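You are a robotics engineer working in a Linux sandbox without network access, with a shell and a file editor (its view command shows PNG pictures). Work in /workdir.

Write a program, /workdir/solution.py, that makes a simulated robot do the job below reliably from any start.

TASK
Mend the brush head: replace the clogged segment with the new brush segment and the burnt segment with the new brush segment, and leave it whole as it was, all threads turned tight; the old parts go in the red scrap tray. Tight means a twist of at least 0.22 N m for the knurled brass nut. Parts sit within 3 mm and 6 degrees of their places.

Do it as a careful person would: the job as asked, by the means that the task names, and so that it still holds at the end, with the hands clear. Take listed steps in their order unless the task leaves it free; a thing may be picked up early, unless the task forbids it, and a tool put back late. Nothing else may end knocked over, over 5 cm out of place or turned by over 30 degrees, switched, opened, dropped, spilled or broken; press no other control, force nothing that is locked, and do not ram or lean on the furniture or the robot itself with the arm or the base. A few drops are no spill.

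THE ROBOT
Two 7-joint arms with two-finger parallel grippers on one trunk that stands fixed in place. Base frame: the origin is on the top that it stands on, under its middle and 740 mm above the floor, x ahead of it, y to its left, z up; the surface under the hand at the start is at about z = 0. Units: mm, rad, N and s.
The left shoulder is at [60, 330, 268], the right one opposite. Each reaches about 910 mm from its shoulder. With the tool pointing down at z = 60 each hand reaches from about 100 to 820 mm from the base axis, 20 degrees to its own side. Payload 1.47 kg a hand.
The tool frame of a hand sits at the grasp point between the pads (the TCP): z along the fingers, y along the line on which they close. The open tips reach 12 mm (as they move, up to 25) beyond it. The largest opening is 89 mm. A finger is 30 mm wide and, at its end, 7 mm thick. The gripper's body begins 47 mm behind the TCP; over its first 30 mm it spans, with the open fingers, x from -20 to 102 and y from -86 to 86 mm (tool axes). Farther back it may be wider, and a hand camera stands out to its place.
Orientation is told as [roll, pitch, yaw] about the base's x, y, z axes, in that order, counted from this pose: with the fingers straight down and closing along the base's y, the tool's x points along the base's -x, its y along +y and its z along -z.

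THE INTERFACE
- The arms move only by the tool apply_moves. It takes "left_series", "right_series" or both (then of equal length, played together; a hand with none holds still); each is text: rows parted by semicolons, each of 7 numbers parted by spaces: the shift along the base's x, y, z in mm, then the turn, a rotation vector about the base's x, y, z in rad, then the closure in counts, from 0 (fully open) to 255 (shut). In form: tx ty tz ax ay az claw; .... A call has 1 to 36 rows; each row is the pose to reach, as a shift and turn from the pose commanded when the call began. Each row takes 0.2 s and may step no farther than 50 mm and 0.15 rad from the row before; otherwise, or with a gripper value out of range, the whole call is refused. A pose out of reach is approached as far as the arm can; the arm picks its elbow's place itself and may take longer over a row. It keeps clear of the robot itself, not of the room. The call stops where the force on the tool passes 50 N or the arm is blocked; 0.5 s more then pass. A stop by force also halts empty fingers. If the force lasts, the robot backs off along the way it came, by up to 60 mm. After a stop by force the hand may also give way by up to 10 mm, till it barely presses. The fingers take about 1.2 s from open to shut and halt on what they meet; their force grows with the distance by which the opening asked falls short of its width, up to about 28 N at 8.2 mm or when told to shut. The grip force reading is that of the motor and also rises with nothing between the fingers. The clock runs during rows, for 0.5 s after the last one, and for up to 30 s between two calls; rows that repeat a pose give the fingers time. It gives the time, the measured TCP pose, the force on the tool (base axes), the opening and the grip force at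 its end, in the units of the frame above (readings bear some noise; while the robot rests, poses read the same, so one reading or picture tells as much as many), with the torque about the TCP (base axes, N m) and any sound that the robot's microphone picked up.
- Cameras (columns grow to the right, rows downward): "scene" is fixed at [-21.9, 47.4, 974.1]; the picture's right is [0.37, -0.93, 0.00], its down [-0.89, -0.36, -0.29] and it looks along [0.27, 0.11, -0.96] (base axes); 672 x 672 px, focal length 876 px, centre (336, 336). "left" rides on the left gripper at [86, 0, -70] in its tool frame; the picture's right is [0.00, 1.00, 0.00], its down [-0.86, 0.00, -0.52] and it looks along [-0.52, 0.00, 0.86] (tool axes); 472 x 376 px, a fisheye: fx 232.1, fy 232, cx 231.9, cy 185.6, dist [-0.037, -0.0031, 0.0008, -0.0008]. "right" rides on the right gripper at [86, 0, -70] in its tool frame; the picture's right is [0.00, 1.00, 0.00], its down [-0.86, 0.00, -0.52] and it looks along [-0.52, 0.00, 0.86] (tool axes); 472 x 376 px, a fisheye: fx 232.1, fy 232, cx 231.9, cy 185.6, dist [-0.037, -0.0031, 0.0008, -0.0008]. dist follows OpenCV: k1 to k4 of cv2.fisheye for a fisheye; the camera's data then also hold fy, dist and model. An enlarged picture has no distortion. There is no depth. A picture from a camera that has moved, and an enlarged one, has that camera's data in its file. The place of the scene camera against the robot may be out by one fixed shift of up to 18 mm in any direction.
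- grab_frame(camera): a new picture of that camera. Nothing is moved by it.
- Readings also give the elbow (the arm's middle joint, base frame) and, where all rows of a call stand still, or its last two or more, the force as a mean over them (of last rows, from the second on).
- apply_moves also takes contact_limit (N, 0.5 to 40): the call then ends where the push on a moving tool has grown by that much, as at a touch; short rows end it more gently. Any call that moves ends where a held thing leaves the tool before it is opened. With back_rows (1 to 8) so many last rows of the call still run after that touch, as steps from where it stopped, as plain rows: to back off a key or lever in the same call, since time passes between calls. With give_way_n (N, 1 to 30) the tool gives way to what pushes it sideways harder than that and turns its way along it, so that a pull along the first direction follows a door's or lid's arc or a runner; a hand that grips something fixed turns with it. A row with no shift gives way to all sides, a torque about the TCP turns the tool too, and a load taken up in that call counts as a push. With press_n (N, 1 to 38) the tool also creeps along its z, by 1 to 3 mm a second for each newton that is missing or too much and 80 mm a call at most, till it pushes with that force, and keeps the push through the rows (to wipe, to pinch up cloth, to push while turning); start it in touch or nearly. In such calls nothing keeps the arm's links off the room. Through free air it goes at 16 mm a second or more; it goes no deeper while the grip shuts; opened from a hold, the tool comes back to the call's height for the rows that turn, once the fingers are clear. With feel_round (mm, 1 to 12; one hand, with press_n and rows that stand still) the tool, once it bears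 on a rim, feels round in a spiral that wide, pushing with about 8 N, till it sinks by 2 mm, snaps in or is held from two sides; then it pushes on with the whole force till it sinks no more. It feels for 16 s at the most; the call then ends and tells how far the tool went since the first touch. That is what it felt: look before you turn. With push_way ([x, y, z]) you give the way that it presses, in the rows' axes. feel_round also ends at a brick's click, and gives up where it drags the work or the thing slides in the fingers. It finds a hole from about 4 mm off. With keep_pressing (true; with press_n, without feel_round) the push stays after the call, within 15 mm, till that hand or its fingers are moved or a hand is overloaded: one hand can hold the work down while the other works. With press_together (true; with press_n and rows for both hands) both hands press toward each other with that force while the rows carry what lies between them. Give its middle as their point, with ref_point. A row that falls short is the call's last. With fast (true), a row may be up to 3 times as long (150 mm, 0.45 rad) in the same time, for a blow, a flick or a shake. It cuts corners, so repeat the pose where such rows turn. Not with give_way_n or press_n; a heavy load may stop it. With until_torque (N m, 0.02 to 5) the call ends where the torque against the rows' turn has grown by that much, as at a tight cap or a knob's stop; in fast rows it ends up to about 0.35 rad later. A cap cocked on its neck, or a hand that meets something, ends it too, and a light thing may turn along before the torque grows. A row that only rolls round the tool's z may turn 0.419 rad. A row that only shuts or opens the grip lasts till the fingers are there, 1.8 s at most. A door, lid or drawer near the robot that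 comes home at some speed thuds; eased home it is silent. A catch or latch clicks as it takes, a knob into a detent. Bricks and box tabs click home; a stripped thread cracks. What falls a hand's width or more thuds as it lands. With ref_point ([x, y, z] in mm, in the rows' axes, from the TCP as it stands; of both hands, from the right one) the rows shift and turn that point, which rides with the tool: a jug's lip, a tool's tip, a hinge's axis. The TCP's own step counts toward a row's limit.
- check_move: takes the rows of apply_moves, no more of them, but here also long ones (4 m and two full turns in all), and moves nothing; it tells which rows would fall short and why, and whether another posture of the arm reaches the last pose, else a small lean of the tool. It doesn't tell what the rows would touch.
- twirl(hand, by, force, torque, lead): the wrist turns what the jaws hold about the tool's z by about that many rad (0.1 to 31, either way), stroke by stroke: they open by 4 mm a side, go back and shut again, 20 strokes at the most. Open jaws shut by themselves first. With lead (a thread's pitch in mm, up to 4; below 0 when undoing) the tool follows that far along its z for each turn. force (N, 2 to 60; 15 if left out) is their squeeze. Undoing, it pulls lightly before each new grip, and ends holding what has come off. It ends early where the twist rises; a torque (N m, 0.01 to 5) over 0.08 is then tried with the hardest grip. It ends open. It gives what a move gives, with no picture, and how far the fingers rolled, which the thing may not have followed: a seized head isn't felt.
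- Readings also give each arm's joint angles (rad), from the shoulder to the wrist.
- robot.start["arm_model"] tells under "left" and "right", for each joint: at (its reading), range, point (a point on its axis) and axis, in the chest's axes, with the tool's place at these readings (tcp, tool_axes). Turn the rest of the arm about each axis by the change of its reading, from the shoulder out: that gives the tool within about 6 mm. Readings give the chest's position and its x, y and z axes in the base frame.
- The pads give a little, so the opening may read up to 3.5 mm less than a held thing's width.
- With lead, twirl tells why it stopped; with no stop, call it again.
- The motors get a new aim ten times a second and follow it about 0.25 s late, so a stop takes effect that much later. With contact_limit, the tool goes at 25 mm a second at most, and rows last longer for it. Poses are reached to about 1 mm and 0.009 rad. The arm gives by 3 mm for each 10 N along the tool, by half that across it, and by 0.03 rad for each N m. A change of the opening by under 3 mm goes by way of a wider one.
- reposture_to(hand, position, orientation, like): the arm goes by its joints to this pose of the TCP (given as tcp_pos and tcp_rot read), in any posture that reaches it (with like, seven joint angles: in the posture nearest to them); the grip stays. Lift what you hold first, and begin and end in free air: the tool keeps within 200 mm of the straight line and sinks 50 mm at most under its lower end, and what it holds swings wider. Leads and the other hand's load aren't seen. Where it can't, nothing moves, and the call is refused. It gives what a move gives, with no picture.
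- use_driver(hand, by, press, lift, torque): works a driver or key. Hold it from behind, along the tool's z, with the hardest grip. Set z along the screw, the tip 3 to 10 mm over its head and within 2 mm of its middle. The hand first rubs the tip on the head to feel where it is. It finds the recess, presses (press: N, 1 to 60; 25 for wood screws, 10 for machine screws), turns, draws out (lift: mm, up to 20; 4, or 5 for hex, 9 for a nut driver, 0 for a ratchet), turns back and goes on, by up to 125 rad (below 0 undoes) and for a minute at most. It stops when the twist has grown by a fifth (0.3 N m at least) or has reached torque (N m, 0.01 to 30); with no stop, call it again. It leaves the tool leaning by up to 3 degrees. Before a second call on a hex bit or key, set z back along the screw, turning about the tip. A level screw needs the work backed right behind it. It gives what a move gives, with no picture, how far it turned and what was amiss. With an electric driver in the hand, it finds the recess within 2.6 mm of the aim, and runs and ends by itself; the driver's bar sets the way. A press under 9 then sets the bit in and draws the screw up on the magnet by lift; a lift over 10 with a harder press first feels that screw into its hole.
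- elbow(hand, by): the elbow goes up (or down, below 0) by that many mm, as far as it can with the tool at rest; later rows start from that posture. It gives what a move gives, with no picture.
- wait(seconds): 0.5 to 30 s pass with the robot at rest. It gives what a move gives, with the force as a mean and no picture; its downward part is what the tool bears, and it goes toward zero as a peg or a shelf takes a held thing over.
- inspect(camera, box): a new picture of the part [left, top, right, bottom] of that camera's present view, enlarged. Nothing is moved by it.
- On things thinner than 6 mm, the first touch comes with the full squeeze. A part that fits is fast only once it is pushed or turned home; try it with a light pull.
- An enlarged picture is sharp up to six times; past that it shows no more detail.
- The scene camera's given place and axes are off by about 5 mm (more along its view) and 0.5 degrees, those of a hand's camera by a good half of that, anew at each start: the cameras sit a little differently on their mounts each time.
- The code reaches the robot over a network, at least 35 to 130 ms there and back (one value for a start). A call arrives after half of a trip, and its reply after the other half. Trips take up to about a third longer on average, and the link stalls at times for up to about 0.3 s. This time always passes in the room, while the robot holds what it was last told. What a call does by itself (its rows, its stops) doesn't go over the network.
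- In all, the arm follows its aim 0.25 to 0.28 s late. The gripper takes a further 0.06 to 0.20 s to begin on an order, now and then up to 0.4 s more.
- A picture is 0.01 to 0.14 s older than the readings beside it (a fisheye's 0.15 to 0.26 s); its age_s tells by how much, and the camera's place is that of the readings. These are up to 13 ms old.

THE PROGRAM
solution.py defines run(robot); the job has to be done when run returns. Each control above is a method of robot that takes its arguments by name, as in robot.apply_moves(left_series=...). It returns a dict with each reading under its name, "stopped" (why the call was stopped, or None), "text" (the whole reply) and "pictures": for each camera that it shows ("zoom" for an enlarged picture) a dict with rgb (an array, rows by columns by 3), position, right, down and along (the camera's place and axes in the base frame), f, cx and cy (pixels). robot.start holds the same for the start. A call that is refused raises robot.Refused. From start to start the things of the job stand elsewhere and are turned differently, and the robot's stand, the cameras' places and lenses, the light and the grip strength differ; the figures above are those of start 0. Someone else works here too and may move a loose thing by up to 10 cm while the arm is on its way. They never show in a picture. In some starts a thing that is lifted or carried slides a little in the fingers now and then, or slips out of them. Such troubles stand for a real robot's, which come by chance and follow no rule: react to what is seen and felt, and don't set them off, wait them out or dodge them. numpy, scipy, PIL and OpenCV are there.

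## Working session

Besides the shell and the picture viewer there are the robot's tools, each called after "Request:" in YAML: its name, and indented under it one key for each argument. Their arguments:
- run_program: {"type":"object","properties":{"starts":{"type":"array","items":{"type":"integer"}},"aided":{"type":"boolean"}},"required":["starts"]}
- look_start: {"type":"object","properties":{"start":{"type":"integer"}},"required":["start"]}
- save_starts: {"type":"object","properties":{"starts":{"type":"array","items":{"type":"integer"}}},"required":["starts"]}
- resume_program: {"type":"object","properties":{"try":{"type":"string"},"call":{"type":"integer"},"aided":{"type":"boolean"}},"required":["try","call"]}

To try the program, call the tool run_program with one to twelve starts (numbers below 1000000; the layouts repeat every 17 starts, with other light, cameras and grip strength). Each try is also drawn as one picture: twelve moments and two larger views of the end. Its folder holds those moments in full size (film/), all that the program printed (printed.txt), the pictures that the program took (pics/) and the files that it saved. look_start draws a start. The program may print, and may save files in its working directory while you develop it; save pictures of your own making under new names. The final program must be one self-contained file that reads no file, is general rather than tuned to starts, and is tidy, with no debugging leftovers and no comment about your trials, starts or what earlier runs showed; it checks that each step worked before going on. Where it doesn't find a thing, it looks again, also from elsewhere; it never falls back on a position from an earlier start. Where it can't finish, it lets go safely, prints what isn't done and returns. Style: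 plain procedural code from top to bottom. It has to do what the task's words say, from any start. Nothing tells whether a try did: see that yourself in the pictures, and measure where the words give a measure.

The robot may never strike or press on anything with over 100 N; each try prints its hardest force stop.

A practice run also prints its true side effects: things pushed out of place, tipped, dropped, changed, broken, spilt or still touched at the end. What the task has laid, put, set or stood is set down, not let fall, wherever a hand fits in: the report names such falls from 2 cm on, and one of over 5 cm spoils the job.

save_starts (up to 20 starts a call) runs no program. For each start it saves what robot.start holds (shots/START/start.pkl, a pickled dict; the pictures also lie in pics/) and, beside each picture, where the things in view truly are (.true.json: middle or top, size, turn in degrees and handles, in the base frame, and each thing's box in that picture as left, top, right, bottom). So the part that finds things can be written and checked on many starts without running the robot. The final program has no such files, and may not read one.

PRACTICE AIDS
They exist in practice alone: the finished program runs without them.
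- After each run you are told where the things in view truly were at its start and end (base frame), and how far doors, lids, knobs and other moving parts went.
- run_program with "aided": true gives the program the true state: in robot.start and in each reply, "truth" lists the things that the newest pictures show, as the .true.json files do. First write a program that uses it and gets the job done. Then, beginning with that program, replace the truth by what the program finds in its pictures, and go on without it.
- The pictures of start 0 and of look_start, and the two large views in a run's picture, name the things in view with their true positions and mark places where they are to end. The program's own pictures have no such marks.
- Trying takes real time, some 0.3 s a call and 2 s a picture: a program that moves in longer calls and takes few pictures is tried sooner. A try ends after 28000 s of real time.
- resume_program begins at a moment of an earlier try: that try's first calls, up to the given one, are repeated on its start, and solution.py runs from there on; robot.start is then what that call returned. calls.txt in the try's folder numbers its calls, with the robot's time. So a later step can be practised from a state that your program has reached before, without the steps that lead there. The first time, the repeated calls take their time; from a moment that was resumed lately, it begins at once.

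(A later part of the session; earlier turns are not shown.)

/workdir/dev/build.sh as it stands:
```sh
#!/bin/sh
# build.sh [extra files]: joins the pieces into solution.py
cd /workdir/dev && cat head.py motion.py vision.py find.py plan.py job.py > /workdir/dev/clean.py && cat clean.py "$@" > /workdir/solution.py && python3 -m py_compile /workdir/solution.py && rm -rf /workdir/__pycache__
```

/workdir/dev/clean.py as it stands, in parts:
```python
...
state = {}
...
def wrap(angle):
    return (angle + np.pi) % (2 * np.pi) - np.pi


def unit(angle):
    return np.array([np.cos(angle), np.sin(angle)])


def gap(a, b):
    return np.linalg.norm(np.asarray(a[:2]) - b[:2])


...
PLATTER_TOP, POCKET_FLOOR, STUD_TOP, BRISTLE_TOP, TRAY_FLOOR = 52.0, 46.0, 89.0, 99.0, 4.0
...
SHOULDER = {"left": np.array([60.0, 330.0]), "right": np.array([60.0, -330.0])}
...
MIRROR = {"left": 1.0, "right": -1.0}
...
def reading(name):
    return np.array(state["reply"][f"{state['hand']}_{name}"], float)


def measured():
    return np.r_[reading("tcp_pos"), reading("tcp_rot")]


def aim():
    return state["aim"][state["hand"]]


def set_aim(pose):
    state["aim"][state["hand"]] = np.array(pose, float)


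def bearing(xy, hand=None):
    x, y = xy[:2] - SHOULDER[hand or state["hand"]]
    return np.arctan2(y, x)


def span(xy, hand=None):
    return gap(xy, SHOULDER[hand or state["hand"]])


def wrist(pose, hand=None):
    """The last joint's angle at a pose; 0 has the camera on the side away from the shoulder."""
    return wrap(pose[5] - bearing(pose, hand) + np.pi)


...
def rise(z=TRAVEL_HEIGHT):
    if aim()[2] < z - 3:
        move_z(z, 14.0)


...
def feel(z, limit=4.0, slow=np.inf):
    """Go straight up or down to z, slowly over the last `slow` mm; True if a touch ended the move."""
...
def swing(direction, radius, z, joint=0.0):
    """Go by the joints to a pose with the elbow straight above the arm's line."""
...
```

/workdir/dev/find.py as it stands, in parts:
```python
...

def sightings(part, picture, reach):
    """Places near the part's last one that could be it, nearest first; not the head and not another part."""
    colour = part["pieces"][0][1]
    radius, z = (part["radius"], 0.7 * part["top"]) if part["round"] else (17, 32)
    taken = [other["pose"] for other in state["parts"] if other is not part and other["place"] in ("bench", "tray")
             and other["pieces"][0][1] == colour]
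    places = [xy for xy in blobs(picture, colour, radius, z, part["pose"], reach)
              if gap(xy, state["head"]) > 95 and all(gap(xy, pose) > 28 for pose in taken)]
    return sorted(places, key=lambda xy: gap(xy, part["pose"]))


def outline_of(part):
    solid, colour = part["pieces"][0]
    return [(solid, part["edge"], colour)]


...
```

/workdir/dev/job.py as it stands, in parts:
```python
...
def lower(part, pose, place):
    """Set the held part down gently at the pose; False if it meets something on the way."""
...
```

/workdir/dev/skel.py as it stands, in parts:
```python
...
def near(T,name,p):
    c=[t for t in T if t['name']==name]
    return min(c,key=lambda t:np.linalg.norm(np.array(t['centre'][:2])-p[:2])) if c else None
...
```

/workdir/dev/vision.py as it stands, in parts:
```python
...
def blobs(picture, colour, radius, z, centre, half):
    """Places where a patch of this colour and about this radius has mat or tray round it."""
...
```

```bash
cd /workdir && cat dev/job.py
```

```text
# ---------------------------------------------------------------- picking up and setting down
def plain_grip(part, yaw=0.0):
    """The hand's frame in the part's frame when it holds it from straight above."""
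    return frame(at((0, 0), part["hold"], yaw))


def grips(part):
    """Ways to hold a loose part, as (cost, grip); a segment is best held with the camera on its toe's side."""
    if part["round"]:
        return [(0.0, plain_grip(part, yaw)) for yaw in np.arange(12) * np.pi / 6]
    pads = frame(at((0, 0), 12))
    return [(2.0 * (yaw != 0) + 8 * abs(lean), frame(at((0, 0), part["hold"] - 12, yaw, lean)) @ pads)
            for yaw in np.arange(4) * np.pi / 2 for lean in (0, -0.2, -0.35, 0.25)]


def holding_at(part, pose, grip=None):
    """Where the hand is when the part in it is at the pose."""
    return pose_of(frame(pose) @ (part["grip"] if grip is None else grip))


def close_on(part, grip):
    """Shut the fingers; True if the part is between them."""
    jaws(0)
    if abs(reading("opening") - part["width"]) > 4:
        jaws(part["width"] + 18)
        return False
    part.update(grip=grip, place="hand")
    state["held"] = part
    return True


def let_go(part, place, pose):
    state["held"] = None
    part.update(place=place, pose=at(pose, pose[2]) if part["round"] else pose, known=True)
    jaws(part["width"] + 17)
    rise()


def search(part):
    """Look for a loose part round its last place: close by first, then from higher up and from other sides."""
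    rise()
    jaws(FULL_OPENING)
    for z, turn in ((170, 0.0), (260, np.pi), (380, np.pi / 2), (380, np.pi)):
        if go_to_view(part["pose"], z, turn):
            if z < 200 and locate(part, close_up(np.r_[part["pose"][:2], 25], 130), 120):
                return True
            if locate(part, photo(), 1.3 * z) and go_to_view(part["pose"], 170):
                if locate(part, close_up(np.r_[part["pose"][:2], 25], 110), 50):
                    return True
    return False


def pick_from_bench(part, hand):
    """Take a loose part, with this hand if it can, else with the other; it is seen anew just before the grip."""
    opening, spoilt = part["width"] + 18, []
    for _ in range(8):
        if state["hand"] != hand:
            take_turn(hand)
        if not part["known"]:
            part["known"] = search(part)
        if part["known"] and not upright(part):
            raise Trouble(f"the {part['name']} lies on its side")
        options = [(cost + 3 * sum(np.allclose(grip, bad) for bad in spoilt), holding_at(part, part["pose"], grip), grip)
                   for cost, grip in grips(part)]
        pose, grip = go_to_best(options, opening, part) if part["known"] else (None, None)
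        if pose is None:
            hand = OTHER[hand]
            continue
        jaws(opening)
        move_z(90)
        part["known"] = locate(part, close_up(part["pose"][:3] + [0, 0, part["top"] / 2], 85), 70)
        goal = holding_at(part, part["pose"], grip)
        if not part["known"] or not upright(part) or gap(goal, pose) > 10 or abs(wrap(goal[5] - pose[5])) > 0.3:
            continue
        move(at_height(goal, 90))
        if not feel(goal[2] + 1, 5.0, 8) or measured()[2] < goal[2] + 3:
            settle(goal)
            if close_on(part, grip):
                return
        spoilt.append(grip)
        part["known"] = False
    raise Trouble(f"the {part['name']} could not be {'picked up' if part['known'] else 'found'}")


def pick_from_head(part):
    grip = plain_grip(part, bearing(part["pose"]) + np.pi if part["round"] else 0.0)
    goal = holding_at(part, part["pose"], grip)
    for _ in range(3):
        go_over_head(goal)
        jaws(part["width"] + 16)
        move_z(BRISTLE_TOP + 30)
        if not feel(goal[2] + 1, 6.0, 8) or measured()[2] < goal[2] + 3:
            settle(goal)
            if close_on(part, grip):
                return
    raise Trouble(f"the {part['name']} could not be gripped on the head")


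def lower(part, pose, place):
    """Set the held part down gently at the pose; False if it meets something on the way."""
    goal = holding_at(part, pose)
    move_z(goal[2] + 68)
    feel(goal[2] - 8, 4.0, 24)
    if measured()[2] > goal[2] + 16:
        rise()
        return False
    let_go(part, place, pose)
    return True


def lay_aside(part, next_hand):
    """Set the held part on a free spot, turned so that next_hand can take it with the plain grip."""
    spots, heights = free_spots(part, (state["hand"], next_hand)), skyline(part)
    for _ in range(3):
        options = []
        for cost, xy in spots:
            for yaw in np.arange(12) * np.pi / 6:
                pose = at(xy, 0, yaw)
                again = holding_at(part, pose, plain_grip(part))
                awkward = max(0, abs(wrist(again, next_hand)) - 1.8) + overlap(heights, again, 50)
                options.append((cost + 3 * awkward * (not part["round"]), holding_at(part, pose), pose))
        _, pose = go_to_best(options, part["width"] + 17, part)
        if pose is None:
            break
        if lower(part, pose, "bench"):
            return True
        spots = [(cost, xy) for cost, xy in spots if gap(xy, pose) > 90]
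    raise Trouble(f"no free spot was found for the {part['name']}")


def follow_tray():
    """Look at the tray again and note where it and what lies in it are now; True if it has stayed put."""
    before = state["tray"]
    pose = find_tray(photo(), before, 220)
    for turn in (0.0, np.pi):
        if pose is None and go_to_view(before, 380, turn):
            pose = find_tray(photo(), before, 300)
    if pose is None:
        raise Trouble("the scrap tray was not found again")
    pose[5] = before[5] + wrap(2 * (pose[5] - before[5])) / 2
    state["tray"] = pose
    for part in state["parts"]:
        if part["place"] == "tray":
            part["pose"] = pose_of(frame(pose) @ np.linalg.inv(frame(before)) @ frame(part["pose"]))
    return gap(pose, before) < 12 and abs(pose[5] - before[5]) < 0.15


def in_tray(part):
    x, y = (np.linalg.inv(frame(state["tray"])) @ np.r_[part["pose"][:3], 1])[:2]
    return abs(x) < 72 and abs(y) < 52


def scrap(part):
    """Set the held part in the tray; if this hand cannot reach there, lay it aside for the other."""
    for _ in range(4):
        options = []
        for x, y, yaw in [(x, y, k * np.pi / 2) for x in (-36, 36) for y in (-12, 0, 12) for k in range(4)]:
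            local = frame(at((x, y) + 6 * unit(yaw), TRAY_FLOOR, yaw))
            pose = pose_of(frame(state["tray"]) @ local)
            crowded = sum(max(0, 58 - gap(pose, other["pose"])) for other in state["parts"] if other["place"] == "tray")
            options.append((abs(y) / 20 + crowded, holding_at(part, pose), local))
        _, local = go_to_best(options, part["width"] + 17, part)
        if local is None:
            return lay_aside(part, OTHER[state["hand"]])
        if follow_tray() and aim()[2] < 300:
            pose = pose_of(frame(state["tray"]) @ local)
            move(at_height(holding_at(part, pose), TRAVEL_HEIGHT))
            if lower(part, pose, "tray"):
                picture = photo()
                if find_tray(picture, state["tray"], 60) is None or not locate(part, picture, 40) or not in_tray(part):
                    part.update(place="bench", known=False)
                return True
    raise Trouble(f"the {part['name']} could not be set in the tray")


# ---------------------------------------------------------------- work on the head
def seat_segment(part, pocket):
    """Set the held segment in the pocket; False if it had to be laid aside for a new grip."""
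    if state["hand"] == state["main"] and np.allclose(part["grip"], plain_grip(part)):
        # It first stands with its toe on the platter: that tells how high it sits in the fingers, a picture the rest.
        rest = at(pocket[:2] - 8 * unit(pocket[5]), PLATTER_TOP, pocket[5])
        go_over_head(holding_at(part, rest))
        for _ in range(3):
            move(holding_at(part, rest) + [0, 0, 18, 0, 0, 0])
            feel(PLATTER_TOP + part["hold"] - 5, 3.0)
            touch = measured()
            picture = close_up(rest[:3] - [*20 * unit(pocket[5]), 0], 40)
            foot, _, agree = fit_edges([picture], [(FOOT, "darkness", "dark")], rest, [0, 1], (8, 4, 2, 1))
            if agree < 0.15 or touch[2] > PLATTER_TOP + part["hold"] + 14:
                break
            goal = at(touch[:2] + pocket[:2] - foot[:2], touch[2] + 3, pocket[5])
            move_z(goal[2])
            move(goal)
            settle(goal, 0.3)
            feel(touch[2] - 10, 8.0)
            if measured()[2] > touch[2] - 4.5:
                feel_round()
                feel(touch[2] - 10, 8.0)
            if measured()[2] < touch[2] - 4.5:
                let_go(part, "head", pocket)
                return True
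            move_z(touch[2] + 18)
    lay_aside(part, state["main"])
    return False


def centre_over_stud(part, z, angle):
    """Hold the round part over the stud, by where a picture shows it in the fingers; returns the hand's pose for z."""
    pose = at(state["head"], z, with_wrist(state["head"], 0, angle)[5] - pose_of(part["grip"])[5])
    go_over_head(holding_at(part, pose))
    height = BRISTLE_TOP + 12 + part["hold"]
    move_z(height)
    if part["name"] != "washer":
        guess = pose_of(frame(measured()) @ np.linalg.inv(part["grip"]))
        picture = close_up(guess, part["radius"] + 22)
        seen, _, agree = fit_edges([picture], outline_of(part), guess, [0, 1, 2], (7, 4, 2, 1))
        if agree > 0.3:
            part["grip"] = np.linalg.inv(frame(seen)) @ frame(measured())
    goal = holding_at(part, pose)
    move(at_height(goal, height))
    settle(at_height(goal, height), 0.3)
    return goal


def put_on_stud(part):
    """Slide the disc or the washer down the stud; False if it had to be laid aside for a new grip."""
    if state["hand"] == state["main"]:
        goal = centre_over_stud(part, part["home"], 0.0)
        for _ in range(4):
            feel(goal[2] - 4, 5.0)
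            if measured()[2] < goal[2] + (9 if part["name"] == "washer" else 3.5):
                let_go(part, "head", at(state["head"], part["home"]))
                return True
            feel_round()
    lay_aside(part, state["main"])
    return False


def roll(angle, step, **options):
    """Turn the hand about the stud, rising or sinking with the thread; positive undoes."""
    start, count = aim(), int(abs(angle) / step) + 1
    change = np.array([0, 0, THREAD_PITCH / (2 * np.pi), 0, 0, 1]) * angle
    return play([start + change * (k + 1) / count for k in range(count)], **options)


def regrip_nut(nut, angle):
    """Open, wind the wrist to the angle and grip the nut on the stud again."""
    state["held"] = None
    jaws(nut["width"] + 11)
    goal = with_wrist(state["head"], nut["pose"][2] + nut["hold"], angle)
    play(path(aim(), goal, np.arange(1, 15) / 14))
    settle(goal, 0.6)
    if not close_on(nut, plain_grip(nut)):
        raise Trouble("the nut is not between the fingers")
    nut["place"] = "head"


def turn_nut(nut, angle, step, limit):
    """One stroke; returns why it stopped early, or None."""
    before = wrist(aim())
    stop = roll(angle, step, until_torque=limit)
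    nut["pose"][2] += (wrist(aim()) - before) * THREAD_PITCH / (2 * np.pi)
    return stop


def comes_free():
    """Pull lightly at the held nut."""
    z = aim()[2]
    if feel(z + 5, 6.0):
        move_z(z)
        return False
    return True


def undo_nut(nut):
    go_over_head(with_wrist(state["head"], nut["pose"][2] + nut["hold"], -WRIST_RANGE))
    jaws(nut["width"] + 11)
    move_z(BRISTLE_TOP + 30)
    if feel(nut["pose"][2] + nut["hold"], 6.0):
        raise Trouble("the fingers met something on their way down to the nut")
    for _ in range(14):
        regrip_nut(nut, -WRIST_RANGE)
        turn_nut(nut, 2 * WRIST_RANGE, 0.38, 0.45)
        if nut["pose"][2] > STUD_TOP - 2 and comes_free():
            nut.update(place="hand", grip=plain_grip(nut))
            return
        nut["pose"][2] = min(nut["pose"][2], STUD_TOP + 1)
    raise Trouble("the nut does not come off")


def start_nut(nut):
    """Turn the held nut onto the thread's first turn; False if it had to be laid aside for a new grip."""
    if state["hand"] == state["main"]:
        for attempt in range(3):
            goal = centre_over_stud(nut, STUD_TOP, WRIST_RANGE)
            feel(goal[2] - 5, 4.0)
            if attempt or measured()[2] > goal[2] + 3:
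                feel_round()
                feel(goal[2] - 5, 4.0)
            move_z(aim()[2] - 1)
            nut["pose"] = at(state["head"], STUD_TOP)
            turn_nut(nut, -2 * WRIST_RANGE, 0.25, 0.2)
            if not comes_free():
                state["held"], nut["place"] = None, "head"
                return True
    lay_aside(nut, state["main"])
    return False


def twist():
    """The twist that the fingers put on the nut, as the middle one of several readings."""
    readings = []
    for _ in range(5):
        pause()
        readings.append(reading("wrist_torque")[2])
    return np.median(readings)


def tighten_nut(nut):
    """Run the nut down, then turn on in small steps until the twist is well past what is asked."""
    best = 0.0
    for _ in range(16):
        regrip_nut(nut, WRIST_RANGE)
        if turn_nut(nut, -2 * WRIST_RANGE, 0.25, 0.15):
            for _ in range(30):
                if reading("wrist_torque")[2] > 1.2 * TIGHT_TWIST:
                    best = max(best, twist())
                if best > 1.6 * TIGHT_TWIST or wrist(aim()) < -WRIST_RANGE - 0.2:
                    break
                play([aim() - [0, 0, 0, 0, 0, 0.05]] * 2)
            slipping = wrist(aim()) > -WRIST_RANGE - 0.2 and best > 1.15 * TIGHT_TWIST
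            if best > 1.6 * TIGHT_TWIST or slipping:
                let_go(nut, "head", at(state["head"], nut["home"]))
                return best
        nut["pose"][2] = max(nut["pose"][2], nut["home"])
    raise Trouble("the nut does not turn tight")


def look_at_head(angle=0.0, z=175):
    go_over_head(with_wrist(state["head"], z, angle))
    return close_up(np.r_[state["head"][:2], 60], 125)


def measure_pockets():
    """With the disc off, the pockets' rims show exactly how the head is turned."""
    model = [(placed(POCKET, at(POCKET_RADIUS * unit(a), 0, a)), "darkness", "dark") for a in np.arange(6) * np.pi / 3]
    for angle in (0.0, 1.5, -1.5):
        pose, _, agree = fit_edges([look_at_head(angle)], model, state["head"], [0, 1, 5], (4, 2, 1.5, 1))
        if agree > 0.2 and gap(pose, state["head"]) < 2:
            state["head"][5] = pose[5]
            return
    raise Trouble("the pockets' rims could not be made out")


def check_segments():
    picture = look_at_head()
    if min(bristle_tops(picture, "orange", state["head"][5] + np.arange(6) * np.pi / 3)) < 0.4:
        raise Trouble("not every pocket holds a good segment")


def check_seated(part):
    home = at(state["head"], part["home"])
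    for angle in (wrist(aim()), 0.8, -0.8):
        seen, _, agree = fit_edges([look_at_head(angle)], outline_of(part), home, [2], (4, 2, 1))
        if agree > 0.3 and abs(seen[2] - home[2]) < 2.5:
            return
    raise Trouble(f"the {part['name']} does not sit at its height")


# ---------------------------------------------------------------- the job
def deliver(part, put, hand=None):
    """Pick the part up wherever it is and call put(part), until that tells of success; go after it if it slips."""
    for _ in range(7):
        try:
            if part["place"] == "head":
                if state["hand"] != state["main"]:
                    take_turn(state["main"])
                (undo_nut if part["name"] == "brass nut" else pick_from_head)(part)
            else:
                pick_from_bench(part, hand or state["main"])
            if put(part):
                return
        except Dropped as trouble:
            print(trouble)
            state["held"] = None
            part.update(place="bench", known=False, pose=at(measured(), 0))
            pause(1.0)
            jaws(part["width"] + 17)
    raise Trouble(f"the {part['name']} did not get to its place")


def put_by(part):
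    return lay_aside(part, state["main"])


def find_bench():
    """Find the head roughly, and choose the hand that has all of it in easy reach."""
    place = find_head([prepared(picture, None if name == "scene" else name)
                       for name, picture in state["robot"].start["pictures"].items()])
    for joint in (2.4, 1.2, -1.2):
        if place is None:
            for state["hand"] in SHOULDER:
                rise(400)
                swing(bearing(measured()), 240, 540, MIRROR[state["hand"]] * joint)
            place = find_head([photo(camera) for camera in ("scene", "left", "right")])
    if place is None:
        raise Trouble("the brush head was not found")
    state["head"] = at(place, 0)
    state["main"] = min(SHOULDER, key=lambda hand: abs(span(place, hand) - 440) + 500 * (span(place, hand) < 275)
                        + 60 * (hand == "right"))


def survey():
    """Measure the head, and with it how the camera sits on the hand; find the tray, the spares and free room.

    Returns the pockets of the old segments and the spare segments."""
    take_turn(state["main"])
    wide = [photo()]
    move(with_wrist(aim(), 420, np.pi / 2))
    wide.append(photo())
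    place = find_head(wide)
    if place is None:
        raise Trouble("the brush head is not seen from above")
    state["head"] = at(place, 0)
    model = [(PLATTER, "brightness", "grey"), (DISC + [0, 0, 54], "blueness", "blue"), (NUT + [0, 0, 80], "redness", "brass")]
    state["head"], _, _ = fit_edges(wide, model[:1], state["head"], [0, 1], (16, 8, 4))
    state["tray"] = None
    close = [look_at_head(angle, 165) for angle in (2.1, 0.0, -2.1)]
    state["head"], state["mount"][state["main"]], agree = fit_edges(close, model, state["head"], [0, 1], (10, 6, 3, 1.5, 1), np.zeros(6))
    if agree < 0.3:
        raise Trouble("the head's outline could not be made out")
    pockets = find_old_segments(wide[:2])
    spares = []
    for side in (0.0, 0.45, -0.45, None):
        for picture in wide:
            if state["tray"] is None:
                state["tray"] = find_tray(picture, state["head"], 480)
            for xy in sightings({**KINDS["new segment"], "pose": state["head"]}, picture, 480):
                pose, quality = match(picture, KINDS["new segment"]["pieces"], xy, [(0, 0, yaw) for yaw in YAWS])
                if quality > 0.35 and all(gap(pose, spare["pose"]) > 30 for spare in spares):
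                    spares.append(new_part("new segment", pose, "bench"))
        if state["tray"] is not None and len(spares) >= 2:
            map_bench(wide)
            return pockets, spares
        if side is not None:
            rise(420)
            for angle in (-np.pi / 2, np.pi / 2):
                move(with_wrist(SHOULDER[state["hand"]] + 330 * unit(bearing(state["head"]) + side), 500, angle))
                wide.append(photo())
    raise Trouble("the scrap tray was not found" if state["tray"] is None else "two spare segments were not found")


def mend(to_do):
    find_bench()
    pockets, spares = survey()
    nut, washer, disc = (new_part(name, at(state["head"], KINDS[name]["home"]), "head")
                         for name in ("brass nut", "washer", "clamp disc"))
    for part in (nut, washer, disc):
        deliver(part, put_by)
    measure_pockets()
    to_do.pop(0)

    old = []
    for name, index in zip(("clogged segment", "burnt segment"), pockets):
        pocket = pocket_pose(index)
        old.append(new_part(name, pocket, "head"))
        deliver(old[-1], scrap)
        spare = min((part for part in spares if part["place"] == "bench"), key=lambda part: gap(part["pose"], pocket))
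        deliver(spare, lambda part: seat_segment(part, pocket))
        to_do.pop(0)
    check_segments()

    deliver(disc, put_on_stud)
    check_seated(disc)
    deliver(washer, put_on_stud)
    deliver(nut, start_nut)
    print(f"The nut is tight, with a twist of {tighten_nut(nut):.2f} N m.")
    check_seated(nut)
    to_do.pop(0)

    for part in old * 3:
        if part["place"] != "tray":
            deliver(part, scrap, min(SHOULDER, key=lambda hand: abs(span(state["tray"], hand) - 430)))
    if any(part["place"] != "tray" for part in old):
        raise Trouble("an old segment is not in the tray")
    to_do.pop(0)


def stand_back():
    """Set down whatever is still in the hand, and lift the hand clear."""
    part = state["held"]
    try:
        if part and part["place"] == "hand":
            lay_aside(part, state["hand"])
    except (Trouble, state["robot"].Refused):
        feel(part["hold"] - 5) if state["held"] else None
    state["held"] = None
    try:
        jaws(max(50, min(FULL_OPENING, float(reading("opening")) + 12)))
        rise(300)
    except (Trouble, state["robot"].Refused) as trouble:
        print(f"The hand could not be lifted clear: {trouble}")


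def run(robot):
    state.update(robot=robot, reply=robot.start, hand="left", held=None, parts=[], aim={},
                 claw={hand: 0 for hand in SHOULDER}, mount={hand: np.zeros(6) for hand in SHOULDER})
    for state["hand"] in SHOULDER:
        set_aim(measured())
    to_do = ["take off nut, washer and clamp disc", "replace the clogged segment", "replace the burnt segment",
             "put disc, washer and nut back and turn the nut tight", "put the old segments in the scrap tray"]
    try:
        mend(to_do)
    except (Trouble, robot.Refused) as trouble:
        print(f"Stopped: {trouble}. Not done: {'; '.join(to_do)}.")
    stand_back()
```

```bash
cd /workdir; ls; ls runs | tail -5; cat dev/off.py; cat dev/pk.py; cat dev/collect.py | head -80
```

```text
dev
pics
runs
shots
solution.py
start0
summ.py
015_start6
016_start6
017_start12
017_start15
017_start2
import sys,glob,pickle,time
sys.path.insert(0,'/workdir/dev')
from pk import montage
exec(open('/workdir/dev/clean.py').read())
state.update(mount={'left':np.zeros(6),'right':np.zeros(6)},parts=[],held=None)
np.set_printoptions(precision=2,suppress=True,linewidth=160)
R='/workdir/runs/'
def load(f):
    d=pickle.load(open(f,'rb')); h=d['hand'] if d['pic']['rgb'].shape[0]!=672 else None
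    state['reply']={f'{h}_tcp_pos':d['pose'][:3],f'{h}_tcp_rot':d['pose'][3:],f'{h}_opening':d['op']}
    if 'mount' in d: state['mount']=d['mount']
    if d.get('head') is not None: state['head']=d['head']
    p=prepared(d['pic'],h); p.update(tcp=d['pose'],truth=d.get('truth') or [],file=f,op=d['op']); return p
def L(run,n): return load(glob.glob(R+f'{run}/s{n:03d}*')[0])
def tr(p,name): return [t for t in p['truth'] if name in t['name'] and 'centre' in t]
def draw(p,model,pose,S=2,mount=None,found=True):
    im=cv2.resize(p['rgb'],None,fx=S,fy=S,interpolation=cv2.INTER_CUBIC)
    for piece in model:
        c=cv2.convexHull(project(p,placed(piece[0],pose),mount).astype(np.float32))
        cv2.polylines(im,[np.round((c*S-.5)*16).astype(np.int32)],True,(0,255,255),1,cv2.LINE_AA,4)
        if found and len(piece)==3:
            pts,pix,n,w=edges_of(p,*piece,pose,1.5,mount)
            for a,b in zip(pix,w):
                if b>0.2: cv2.circle(im,tuple(np.round(a*S-.5).astype(int)),1,(255,0,255),-1)
    return im
def classes(p):
    m=p['maps']; col=dict(mat=(0,120,0),red=(255,0,0),orange=(255,130,0),brass=(255,255,0),blue=(0,0,255),dark=(60,60,60))
    im=sum(m[k][...,None]*np.array(v) for k,v in col.items())+(m['grey']-m['dark'])[...,None]*220
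    return np.clip(im,0,255).astype(np.uint8)
import sys,pickle,glob,os,numpy as np
from PIL import Image, ImageDraw
def montage(ims,labels,cols,W=0):
    ims=[Image.fromarray(np.asarray(i,np.uint8)) for i in ims]
    if W: ims=[i.resize((W,int(i.height*W/i.width)),Image.LANCZOS) for i in ims]
    w=max(i.width for i in ims); h=max(i.height for i in ims)
    m=Image.new('RGB',(w*cols,h*((len(ims)+cols-1)//cols)))
    for k,(i,l) in enumerate(zip(ims,labels)):
        ImageDraw.Draw(i).text((3,3),l,fill=(255,255,0)); m.paste(i,(w*(k%cols),h*(k//cols)))
    return m
if __name__=='__main__':
    out,cols=sys.argv[1],int(sys.argv[2]); fs=sys.argv[3:]
    montage([pickle.load(open(f,'rb'))['pic']['rgb'] for f in fs],[f.split('/')[-2][:3]+' '+os.path.basename(f)[:-4] for f in fs],cols,int(os.environ.get('W',0))).save(out)

import pickle, time
def log(*a): print('%.0f'%state['reply']['time'],*a)
def R1(x): return np.round(np.array(x,float),1).tolist()
def snap(hand,tag,box=None,cam=None):
    rb=state['robot']
    r=rb.inspect(camera=cam or hand,box=box) if box else rb.grab_frame(camera=cam or hand)
    pic=list(r['pictures'].values())[0]
    state['n']+=1
    pickle.dump(dict(pic=pic,tag=tag,hand=hand,pose=measured(hand),truth=r['truth'],op=reading(hand,'opening')),open('s%03d_%s.pkl'%(state['n'],tag),'wb'))
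    return r['truth']
def run(robot):
    state.update(robot=robot,reply=robot.start,claw={'left':0,'right':0},n=0,T={})
    state['aim']={h:measured(h) for h in SHOULDER}
    try: job(robot)
    except Trouble as e: log('TROUBLE',e)
def tq(hand): return reading(hand,'wrist_torque')[2]
def job(robot):
    T=robot.start['truth']
    nut=[t for t in T if 'nut' in t['name']][0]; C=np.array(nut['centre'][:2]); hy=np.radians(nut['yaw'])
    hand=min(SHOULDER,key=lambda h:abs(span(h,C)-430)+(h=='right')*50+1000*(span(h,C)<280)); idle=OTHER[hand]
    for h in SHOULDER:
        move_z(h,measured(h)[2]+50)
    if span(idle,C)<280: swing(idle,MIRROR[idle]*2.77,450,400)
    else: swing(idle,bearing(idle,measured(idle)),220,540,MIRROR[idle]*1.5)
    log('parked',idle,R1(reading(idle,'elbow')))
    b=bearing(hand,C)
    swing(hand,b,min(span(hand,C)-60,480),420,1.57); T=T+snap(hand,'survey')
    move(hand,at(state['aim'][hand],420,b+np.pi-1.57)); T=T+snap(hand,'survey')
    b+=np.pi
    for dy,z in ((-2.1,165),(0,140),(2.1,165)):
        move(hand,at(C,z,b+dy)); snap(hand,'head',[122,50,342,270])
    spares=[]
    for t in T:
        if t['name']=='brush segment' and t['centre'][2]<40 and t['centre'] not in [s['centre'] for s in spares]: spares.append(t)
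    for s in spares:
        yaw=np.radians(s['yaw']); p=np.array(s['centre'][:2])+6*unit(yaw)
        for d in (np.pi,0):
            g=at(p,160,yaw+d)
            ok=abs(wrist(hand,g))<2.7 and reachable(hand,[g,at(p,46,yaw+d)])
            log('spare',R1(p),'d',round(d,1),'wrist',round(wrist(hand,g),1),ok,'' if ok else state.get('why','')[:150])
            if ok:
                move(hand,g); snap(hand,'hover',[132,60,332,260])
                if d==0: move_z(hand,105); snap(hand,'pre',[152,100,312,260]); move_z(hand,160)
    if not NUT: return
    move(hand,at(C,140,b)); jaws(hand,44); move_z(hand,107,8); settle(hand,C); jaws(hand,0)
    log('op',reading(hand,'opening'),reading(hand,'grasp_force'))
    def yaw(): return [t['yaw'] for t in snap(hand,'nut',[172,170,292,290]) if 'nut' in t['name']]
    s=state['aim'][hand].copy(); log('yaw',yaw())
    o=[]
    for k in range(12):
        play(hand,[s+[0,0,0,0,0,-0.05*(k+1)]]*3); o.append(tq(hand))
        if abs(o[-1])>0.45: break
    log('tighten',np.round(o,2).tolist(),yaw()); s=state['aim'][hand].copy(); o=[]
    for k in range(16):
        play(hand,[s+[0,0,0,0,0,0.08*(k+1)]]*3); o.append(tq(hand))
    log('loosen',np.round(o,2).tolist(),yaw()); s=state['aim'][hand].copy(); o=[]
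    for k in range(20):
        play(hand,[s+[0,0,0,0,0,-0.08*(k+1)]]*3); o.append(tq(hand))
        if abs(o[-1])>0.45: break
    log('tighten',np.round(o,2).tolist(),yaw())
    s=state['aim'][hand].copy()
    play(hand,[s+[0,0,0,0,0,0.2*(k+1)] for k in range(8)]); log('loose',yaw())
    state['reply']=robot.twirl(hand=hand,by=-4,force=30,torque=0.35,lead=1.5); log(state['reply']['text'][:330].replace('\n','|'),yaw())
    state['aim'][hand]=measured(hand); state['claw'][hand]=129
    s=at(C,107,b-2.5); move(hand,s)
    for w in (1,-1,1,-1):
        s=state['aim'][hand].copy(); t=state['reply']['time']
        play(hand,[s+[0,0,0,0,0,w*5*(k+1)/13] for k in range(13)]); log('roll',round(state['reply']['time']-t,1),R1(measured(hand)[:3]-s[:3]),R1(reading(hand,'elbow')))
    move_z(hand,160)
```

```bash
cd /workdir/dev && python3 - <<'E'
import re
s=open('find.py').read()
old=s[s.index('def sightings'):s.index('def outline_of')]
new='''def sightings(part, picture, reach):
    """Places near the part's last one that could be it, nearest first; not the head and not another part."""
    colour, eye = part["pieces"][0][1], picture["position"]
    radius, z = (part["radius"], 0.7 * part["top"]) if part["round"] else (17, 32)
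    taken = [other["pose"] for other in state["parts"] if other is not part and other["place"] in ("bench", "tray")
             and other["pieces"][0][1] == colour]
    places = []
    for xy in blobs(picture, colour, radius, z, part["pose"], reach):
        over = xy + (eye[:2] - xy) * (BRISTLE_TOP - z) / (eye[2] - z)
        if gap(xy, state["head"]) > 95 and gap(over, state["head"]) > 88 and all(gap(xy, pose) > 28 for pose in taken):
            places.append(xy)
    return sorted(places, key=lambda xy: gap(xy, part["pose"]))


'''
s=s.replace(old,new)
open('find.py','w').write(s)
s=open('job.py').read()
s=s.replace('''            for state["hand"] in SHOULDER:
                rise(400)
                swing(bearing(measured()), 240, 540, MIRROR[state["hand"]] * joint)
''','''            for hand in SHOULDER:
                state["hand"] = hand
                rise(400)
                swing(bearing(measured()), 240, 540, MIRROR[hand] * joint)
''')
s=s.replace('''        feel(part["hold"] - 5) if state["held"] else None
''','''        if state["held"]:
            feel(part["hold"] - 5)
''')
s=s.replace('''    for state["hand"] in SHOULDER:
        set_aim(measured())
''','''    for hand in SHOULDER:
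        state["hand"] = hand
        set_aim(measured())
''')
s=s.replace('reply=robot.start, hand="left", held=None','reply=robot.start, held=None')
open('job.py','w').write(s)
E
cat > debug.py <<'E'


# ================================================================ DEBUG (development only)
import pickle, traceback, time as _time
_log = open('log.txt', 'w'); _D = {'depth': 0, 'n': 0, 'truth': None}
def R1(x, n=1): return np.round(np.array(x, float), n).tolist()
def fmt(v):
    if isinstance(v, dict): return v.get('name') or ('pic' if 'rgb' in v else 'dict')
    if isinstance(v, np.ndarray) and v.size == 6: return '[%.1f %.1f %.1f | %.2f %.2f %.2f]' % tuple(v)
    if isinstance(v, np.ndarray) and v.size < 6: return str(R1(v))
    if isinstance(v, np.ndarray): return 'arr'
    if isinstance(v, (float, np.floating)): return '%.2f' % v
    if isinstance(v, (list, tuple)): return '(' + ', '.join(fmt(x) for x in v) + ')' if len(v) < 7 else 'list%d' % len(v)
    if callable(v): return getattr(v, '__name__', 'fn')
    return str(v)
def log(*a):
    _log.write('%5.0f %s%s\n' % (state['reply']['time'], ' ' * _D['depth'], ' '.join(fmt(x) for x in a))); _log.flush()
def _wrap(name, enter=True, extra=None):
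    f = globals()[name]
    def g(*a, **k):
        if enter: log('>', name, *a); _D['depth'] += 1
        try: r = f(*a, **k)
        except Exception as e:
            if enter: _D['depth'] -= 1
            log('!', name, type(e).__name__, str(e)[:200]); raise
        if enter: _D['depth'] -= 1
        if not enter: log(name, *(extra(a, r) if extra else [*a, '->', r]))
        elif r is not None or extra: log('<', name, r, *(extra(a, r) if extra else []))
        return r
    g.__name__ = name; globals()[name] = g
def _truth(name, near):
    key = {'brass nut': 'nut', 'washer': 'washer', 'clamp disc': 'disc', 'tray': 'tray'}.get(name, 'segment')
    T = [t for t in (_D['truth'] or []) if key in t['name'] and 'centre' in t]
    if not T: return ''
    t = min(T, key=lambda t: gap(t['centre'], near)); c = np.array(t['centre'][:2]); yaw = np.radians(t.get('yaw', 0))
    if key == 'segment': c = c + 6 * unit(yaw)
    return 'TRUE-err %s z%.1f dyaw %.1f' % (R1(near[:2] - c), t['centre'][2], np.degrees(wrap(near[5] - yaw)))
for _n in ('take_turn', 'survey', 'search', 'pick_from_bench', 'pick_from_head', 'lay_aside', 'scrap', 'seat_segment', 'put_on_stud', 'undo_nut',
           'start_nut', 'tighten_nut', 'lower', 'measure_pockets', 'check_segments', 'check_seated', 'follow_tray', 'stand_back', 'centre_over_stud'): _wrap(_n)
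_wrap('feel', False, lambda a, r: [*a, '->', r, 'z', measured()[2], 'F', reading('ft_force'), 'op', float(reading('opening'))])
_wrap('feel_round', False, lambda a, r: [measured()])
_wrap('close_on', False, lambda a, r: [a[0], r, 'op', float(reading('opening')), measured(), 'wrist', wrist(measured())])
_wrap('let_go', False, lambda a, r: [*a])
_wrap('locate', False, lambda a, r: [a[0], r, a[0]['pose'], _truth(a[0]['name'], a[0]['pose'])])
_wrap('match', False, lambda a, r: [a[2], '->', r[0], r[1]])
_wrap('find_tray', False, lambda a, r: [r, _truth('tray', r) if r is not None else ''])
_wrap('fit_edges', False, lambda a, r: [a[1][0][1], a[2], '->', r[0], 'agree', r[2], '' if r[1] is None else R1(r[1], 3)])
_wrap('go_to_best', False, lambda a, r: [len(a[0]), '->', r[0], '' if r[0] is None else 'wrist %.1f span %.0f' % (wrist(r[0]), span(r[0]))])
_wrap('turn_nut', False, lambda a, r: [a[1], '->', str(r)[:80], 'z', a[0]['pose'][2], 'tq', float(reading('wrist_torque')[2]), 'F', reading('ft_force'), 'wrist', wrist(aim())])
_wrap('twist', False, lambda a, r: [r, 'wrist', wrist(aim())])
_wrap('find_old_segments', False, lambda a, r: [r, state['head']])
_wrap('find_head', False, lambda a, r: [r])
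class _Proxy:
    def __init__(s, r): s.r = r; s.start = r.start; s.Refused = r.Refused
    def __getattr__(s, name):
        def call(**k):
            try: r = getattr(s.r, name)(**k)
            except s.r.Refused as e:
                log('REFUSED', name, str(e)[:300]); raise
            if name in ('grab_frame', 'inspect'):
                _D['n'] += 1; _D['truth'] = r.get('truth'); h = k['camera'] if k['camera'] != 'scene' else state['hand']
                tag = next((f.name for f in traceback.extract_stack()[::-1] if f.name not in ('call', 'photo', 'close_up', 'g', '<listcomp>', 'look_at_head')), '')
                log('pic', _D['n'], tag); q = state['reply']
                pickle.dump(dict(pic=list(r['pictures'].values())[0], hand=h, pose=np.r_[q[h + '_tcp_pos'], q[h + '_tcp_rot']], op=q[h + '_opening'], truth=r.get('truth'),
                                 mount=state['mount'], head=state.get('head'), tray=state.get('tray'), parts=state['parts']), open('s%03d_%s.pkl' % (_D['n'], tag), 'wb'))
            elif name == 'check_move':
                if 'fall short' in r['text']: log('check_move:', r['text'][:130].replace('\n', '|'))
            else:
                t = r['text']; head = t[:t.find('time:')] if 'time:' in t else t[:200]
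                if r['stopped'] and not ('contact_limit' in k and 'touch' in r['stopped']) or 'feel_round' in k or 'sound' in t.lower() or 'out of reach' in t or 'heard' in t:
                    log('REPLY', name, {a: b for a, b in k.items() if 'series' not in a}.__repr__(), 'stopped=', r['stopped'], '|', ' / '.join(l for l in t.split('\n') if not l.startswith(('left_', 'right_', 'chest', 'time')))[:420])
            return r
        return call
_run = run
def run(robot):
    try: _run(_Proxy(robot))
    except Exception:
        _log.write(traceback.format_exc()); _log.flush(); raise
    print('sim time %.0f' % state['reply']['time'])
E
./build.sh debug.py && echo ok
```

```text
ok
```

Request:
run_program:
  starts: [6]
  aided: true

```text
start 6: the program ran to its end; ended at 734 s after 460 calls; force stops 0; side effects: none; picture: runs/018_start6/film.png
truly, at the start (base frame, mm): brush segment middle [274.0, -38.0, 26.0], turned -159.0 degrees; brush segment middle [380.0, 2.0, 72.0], turned -75.0 degrees; brush segment middle [422.0, 45.0, 72.0], turned -15.0 degrees; brush segment middle [406.0, 103.0, 72.0], turned 45.0 degrees; brush segment middle [216.0, -95.0, 26.0], turned 103.0 degrees; brush segment middle [306.0, 76.0, 72.0], turned 165.0 degrees; clamp disc middle [364.0, 60.0, 63.0], turned -135.0 degrees; steel washer middle [364.0, 60.0, 76.0], turned -135.0 degrees; knurled brass nut middle [364.0, 60.0, 88.0], turned -135.0 degrees; clogged segment middle [322.0, 18.0, 72.0], turned -135.0 degrees; burnt segment middle [349.0, 118.0, 72.0], turned 105.0 degrees; red scrap tray top [534.0, 202.0, 4.0], turned -135.0 degrees; leaflet middle [534.0, -127.0, 133.0], turned -135.0 degrees; scrap tray middle [534.0, 202.0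, 18.0], turned -135.0 degrees
truly, at the end (base frame, mm): brush segment middle [322.0, 18.0, 72.0], turned -134.0 degrees; brush segment middle [380.0, 2.0, 72.0], turned -74.0 degrees; brush segment middle [422.0, 45.0, 72.0], turned -14.0 degrees; brush segment middle [406.0, 102.0, 72.0], turned 46.0 degrees; brush segment middle [349.0, 118.0, 72.0], turned 106.0 degrees; brush segment middle [306.0, 75.0, 72.0], turned 165.0 degrees; clamp disc middle [364.0, 60.0, 63.0], turned -135.0 degrees; steel washer middle [364.0, 60.0, 76.0], turned -97.0 degrees; knurled brass nut middle [364.0, 60.0, 88.0], turned -89.0 degrees; clogged segment middle [507.0, 177.0, 30.0], turned -135.0 degrees; burnt segment middle [559.0, 225.0, 30.0], turned -135.0 degrees; red scrap tray top [534.0, 202.0, 4.0], turned -135.0 degrees; scrap tray middle [534.0, 202.0, 18.0], turned -135.0 degrees; leaflet middle [534.0, -127.0, 133.0], turned -135.0 degrees
The nut is tight, with a twist of 0.38 N m.
Stopped: the clogged segment lies on its side. Not done: put the old segments in the scrap tray.
sim time 734
```

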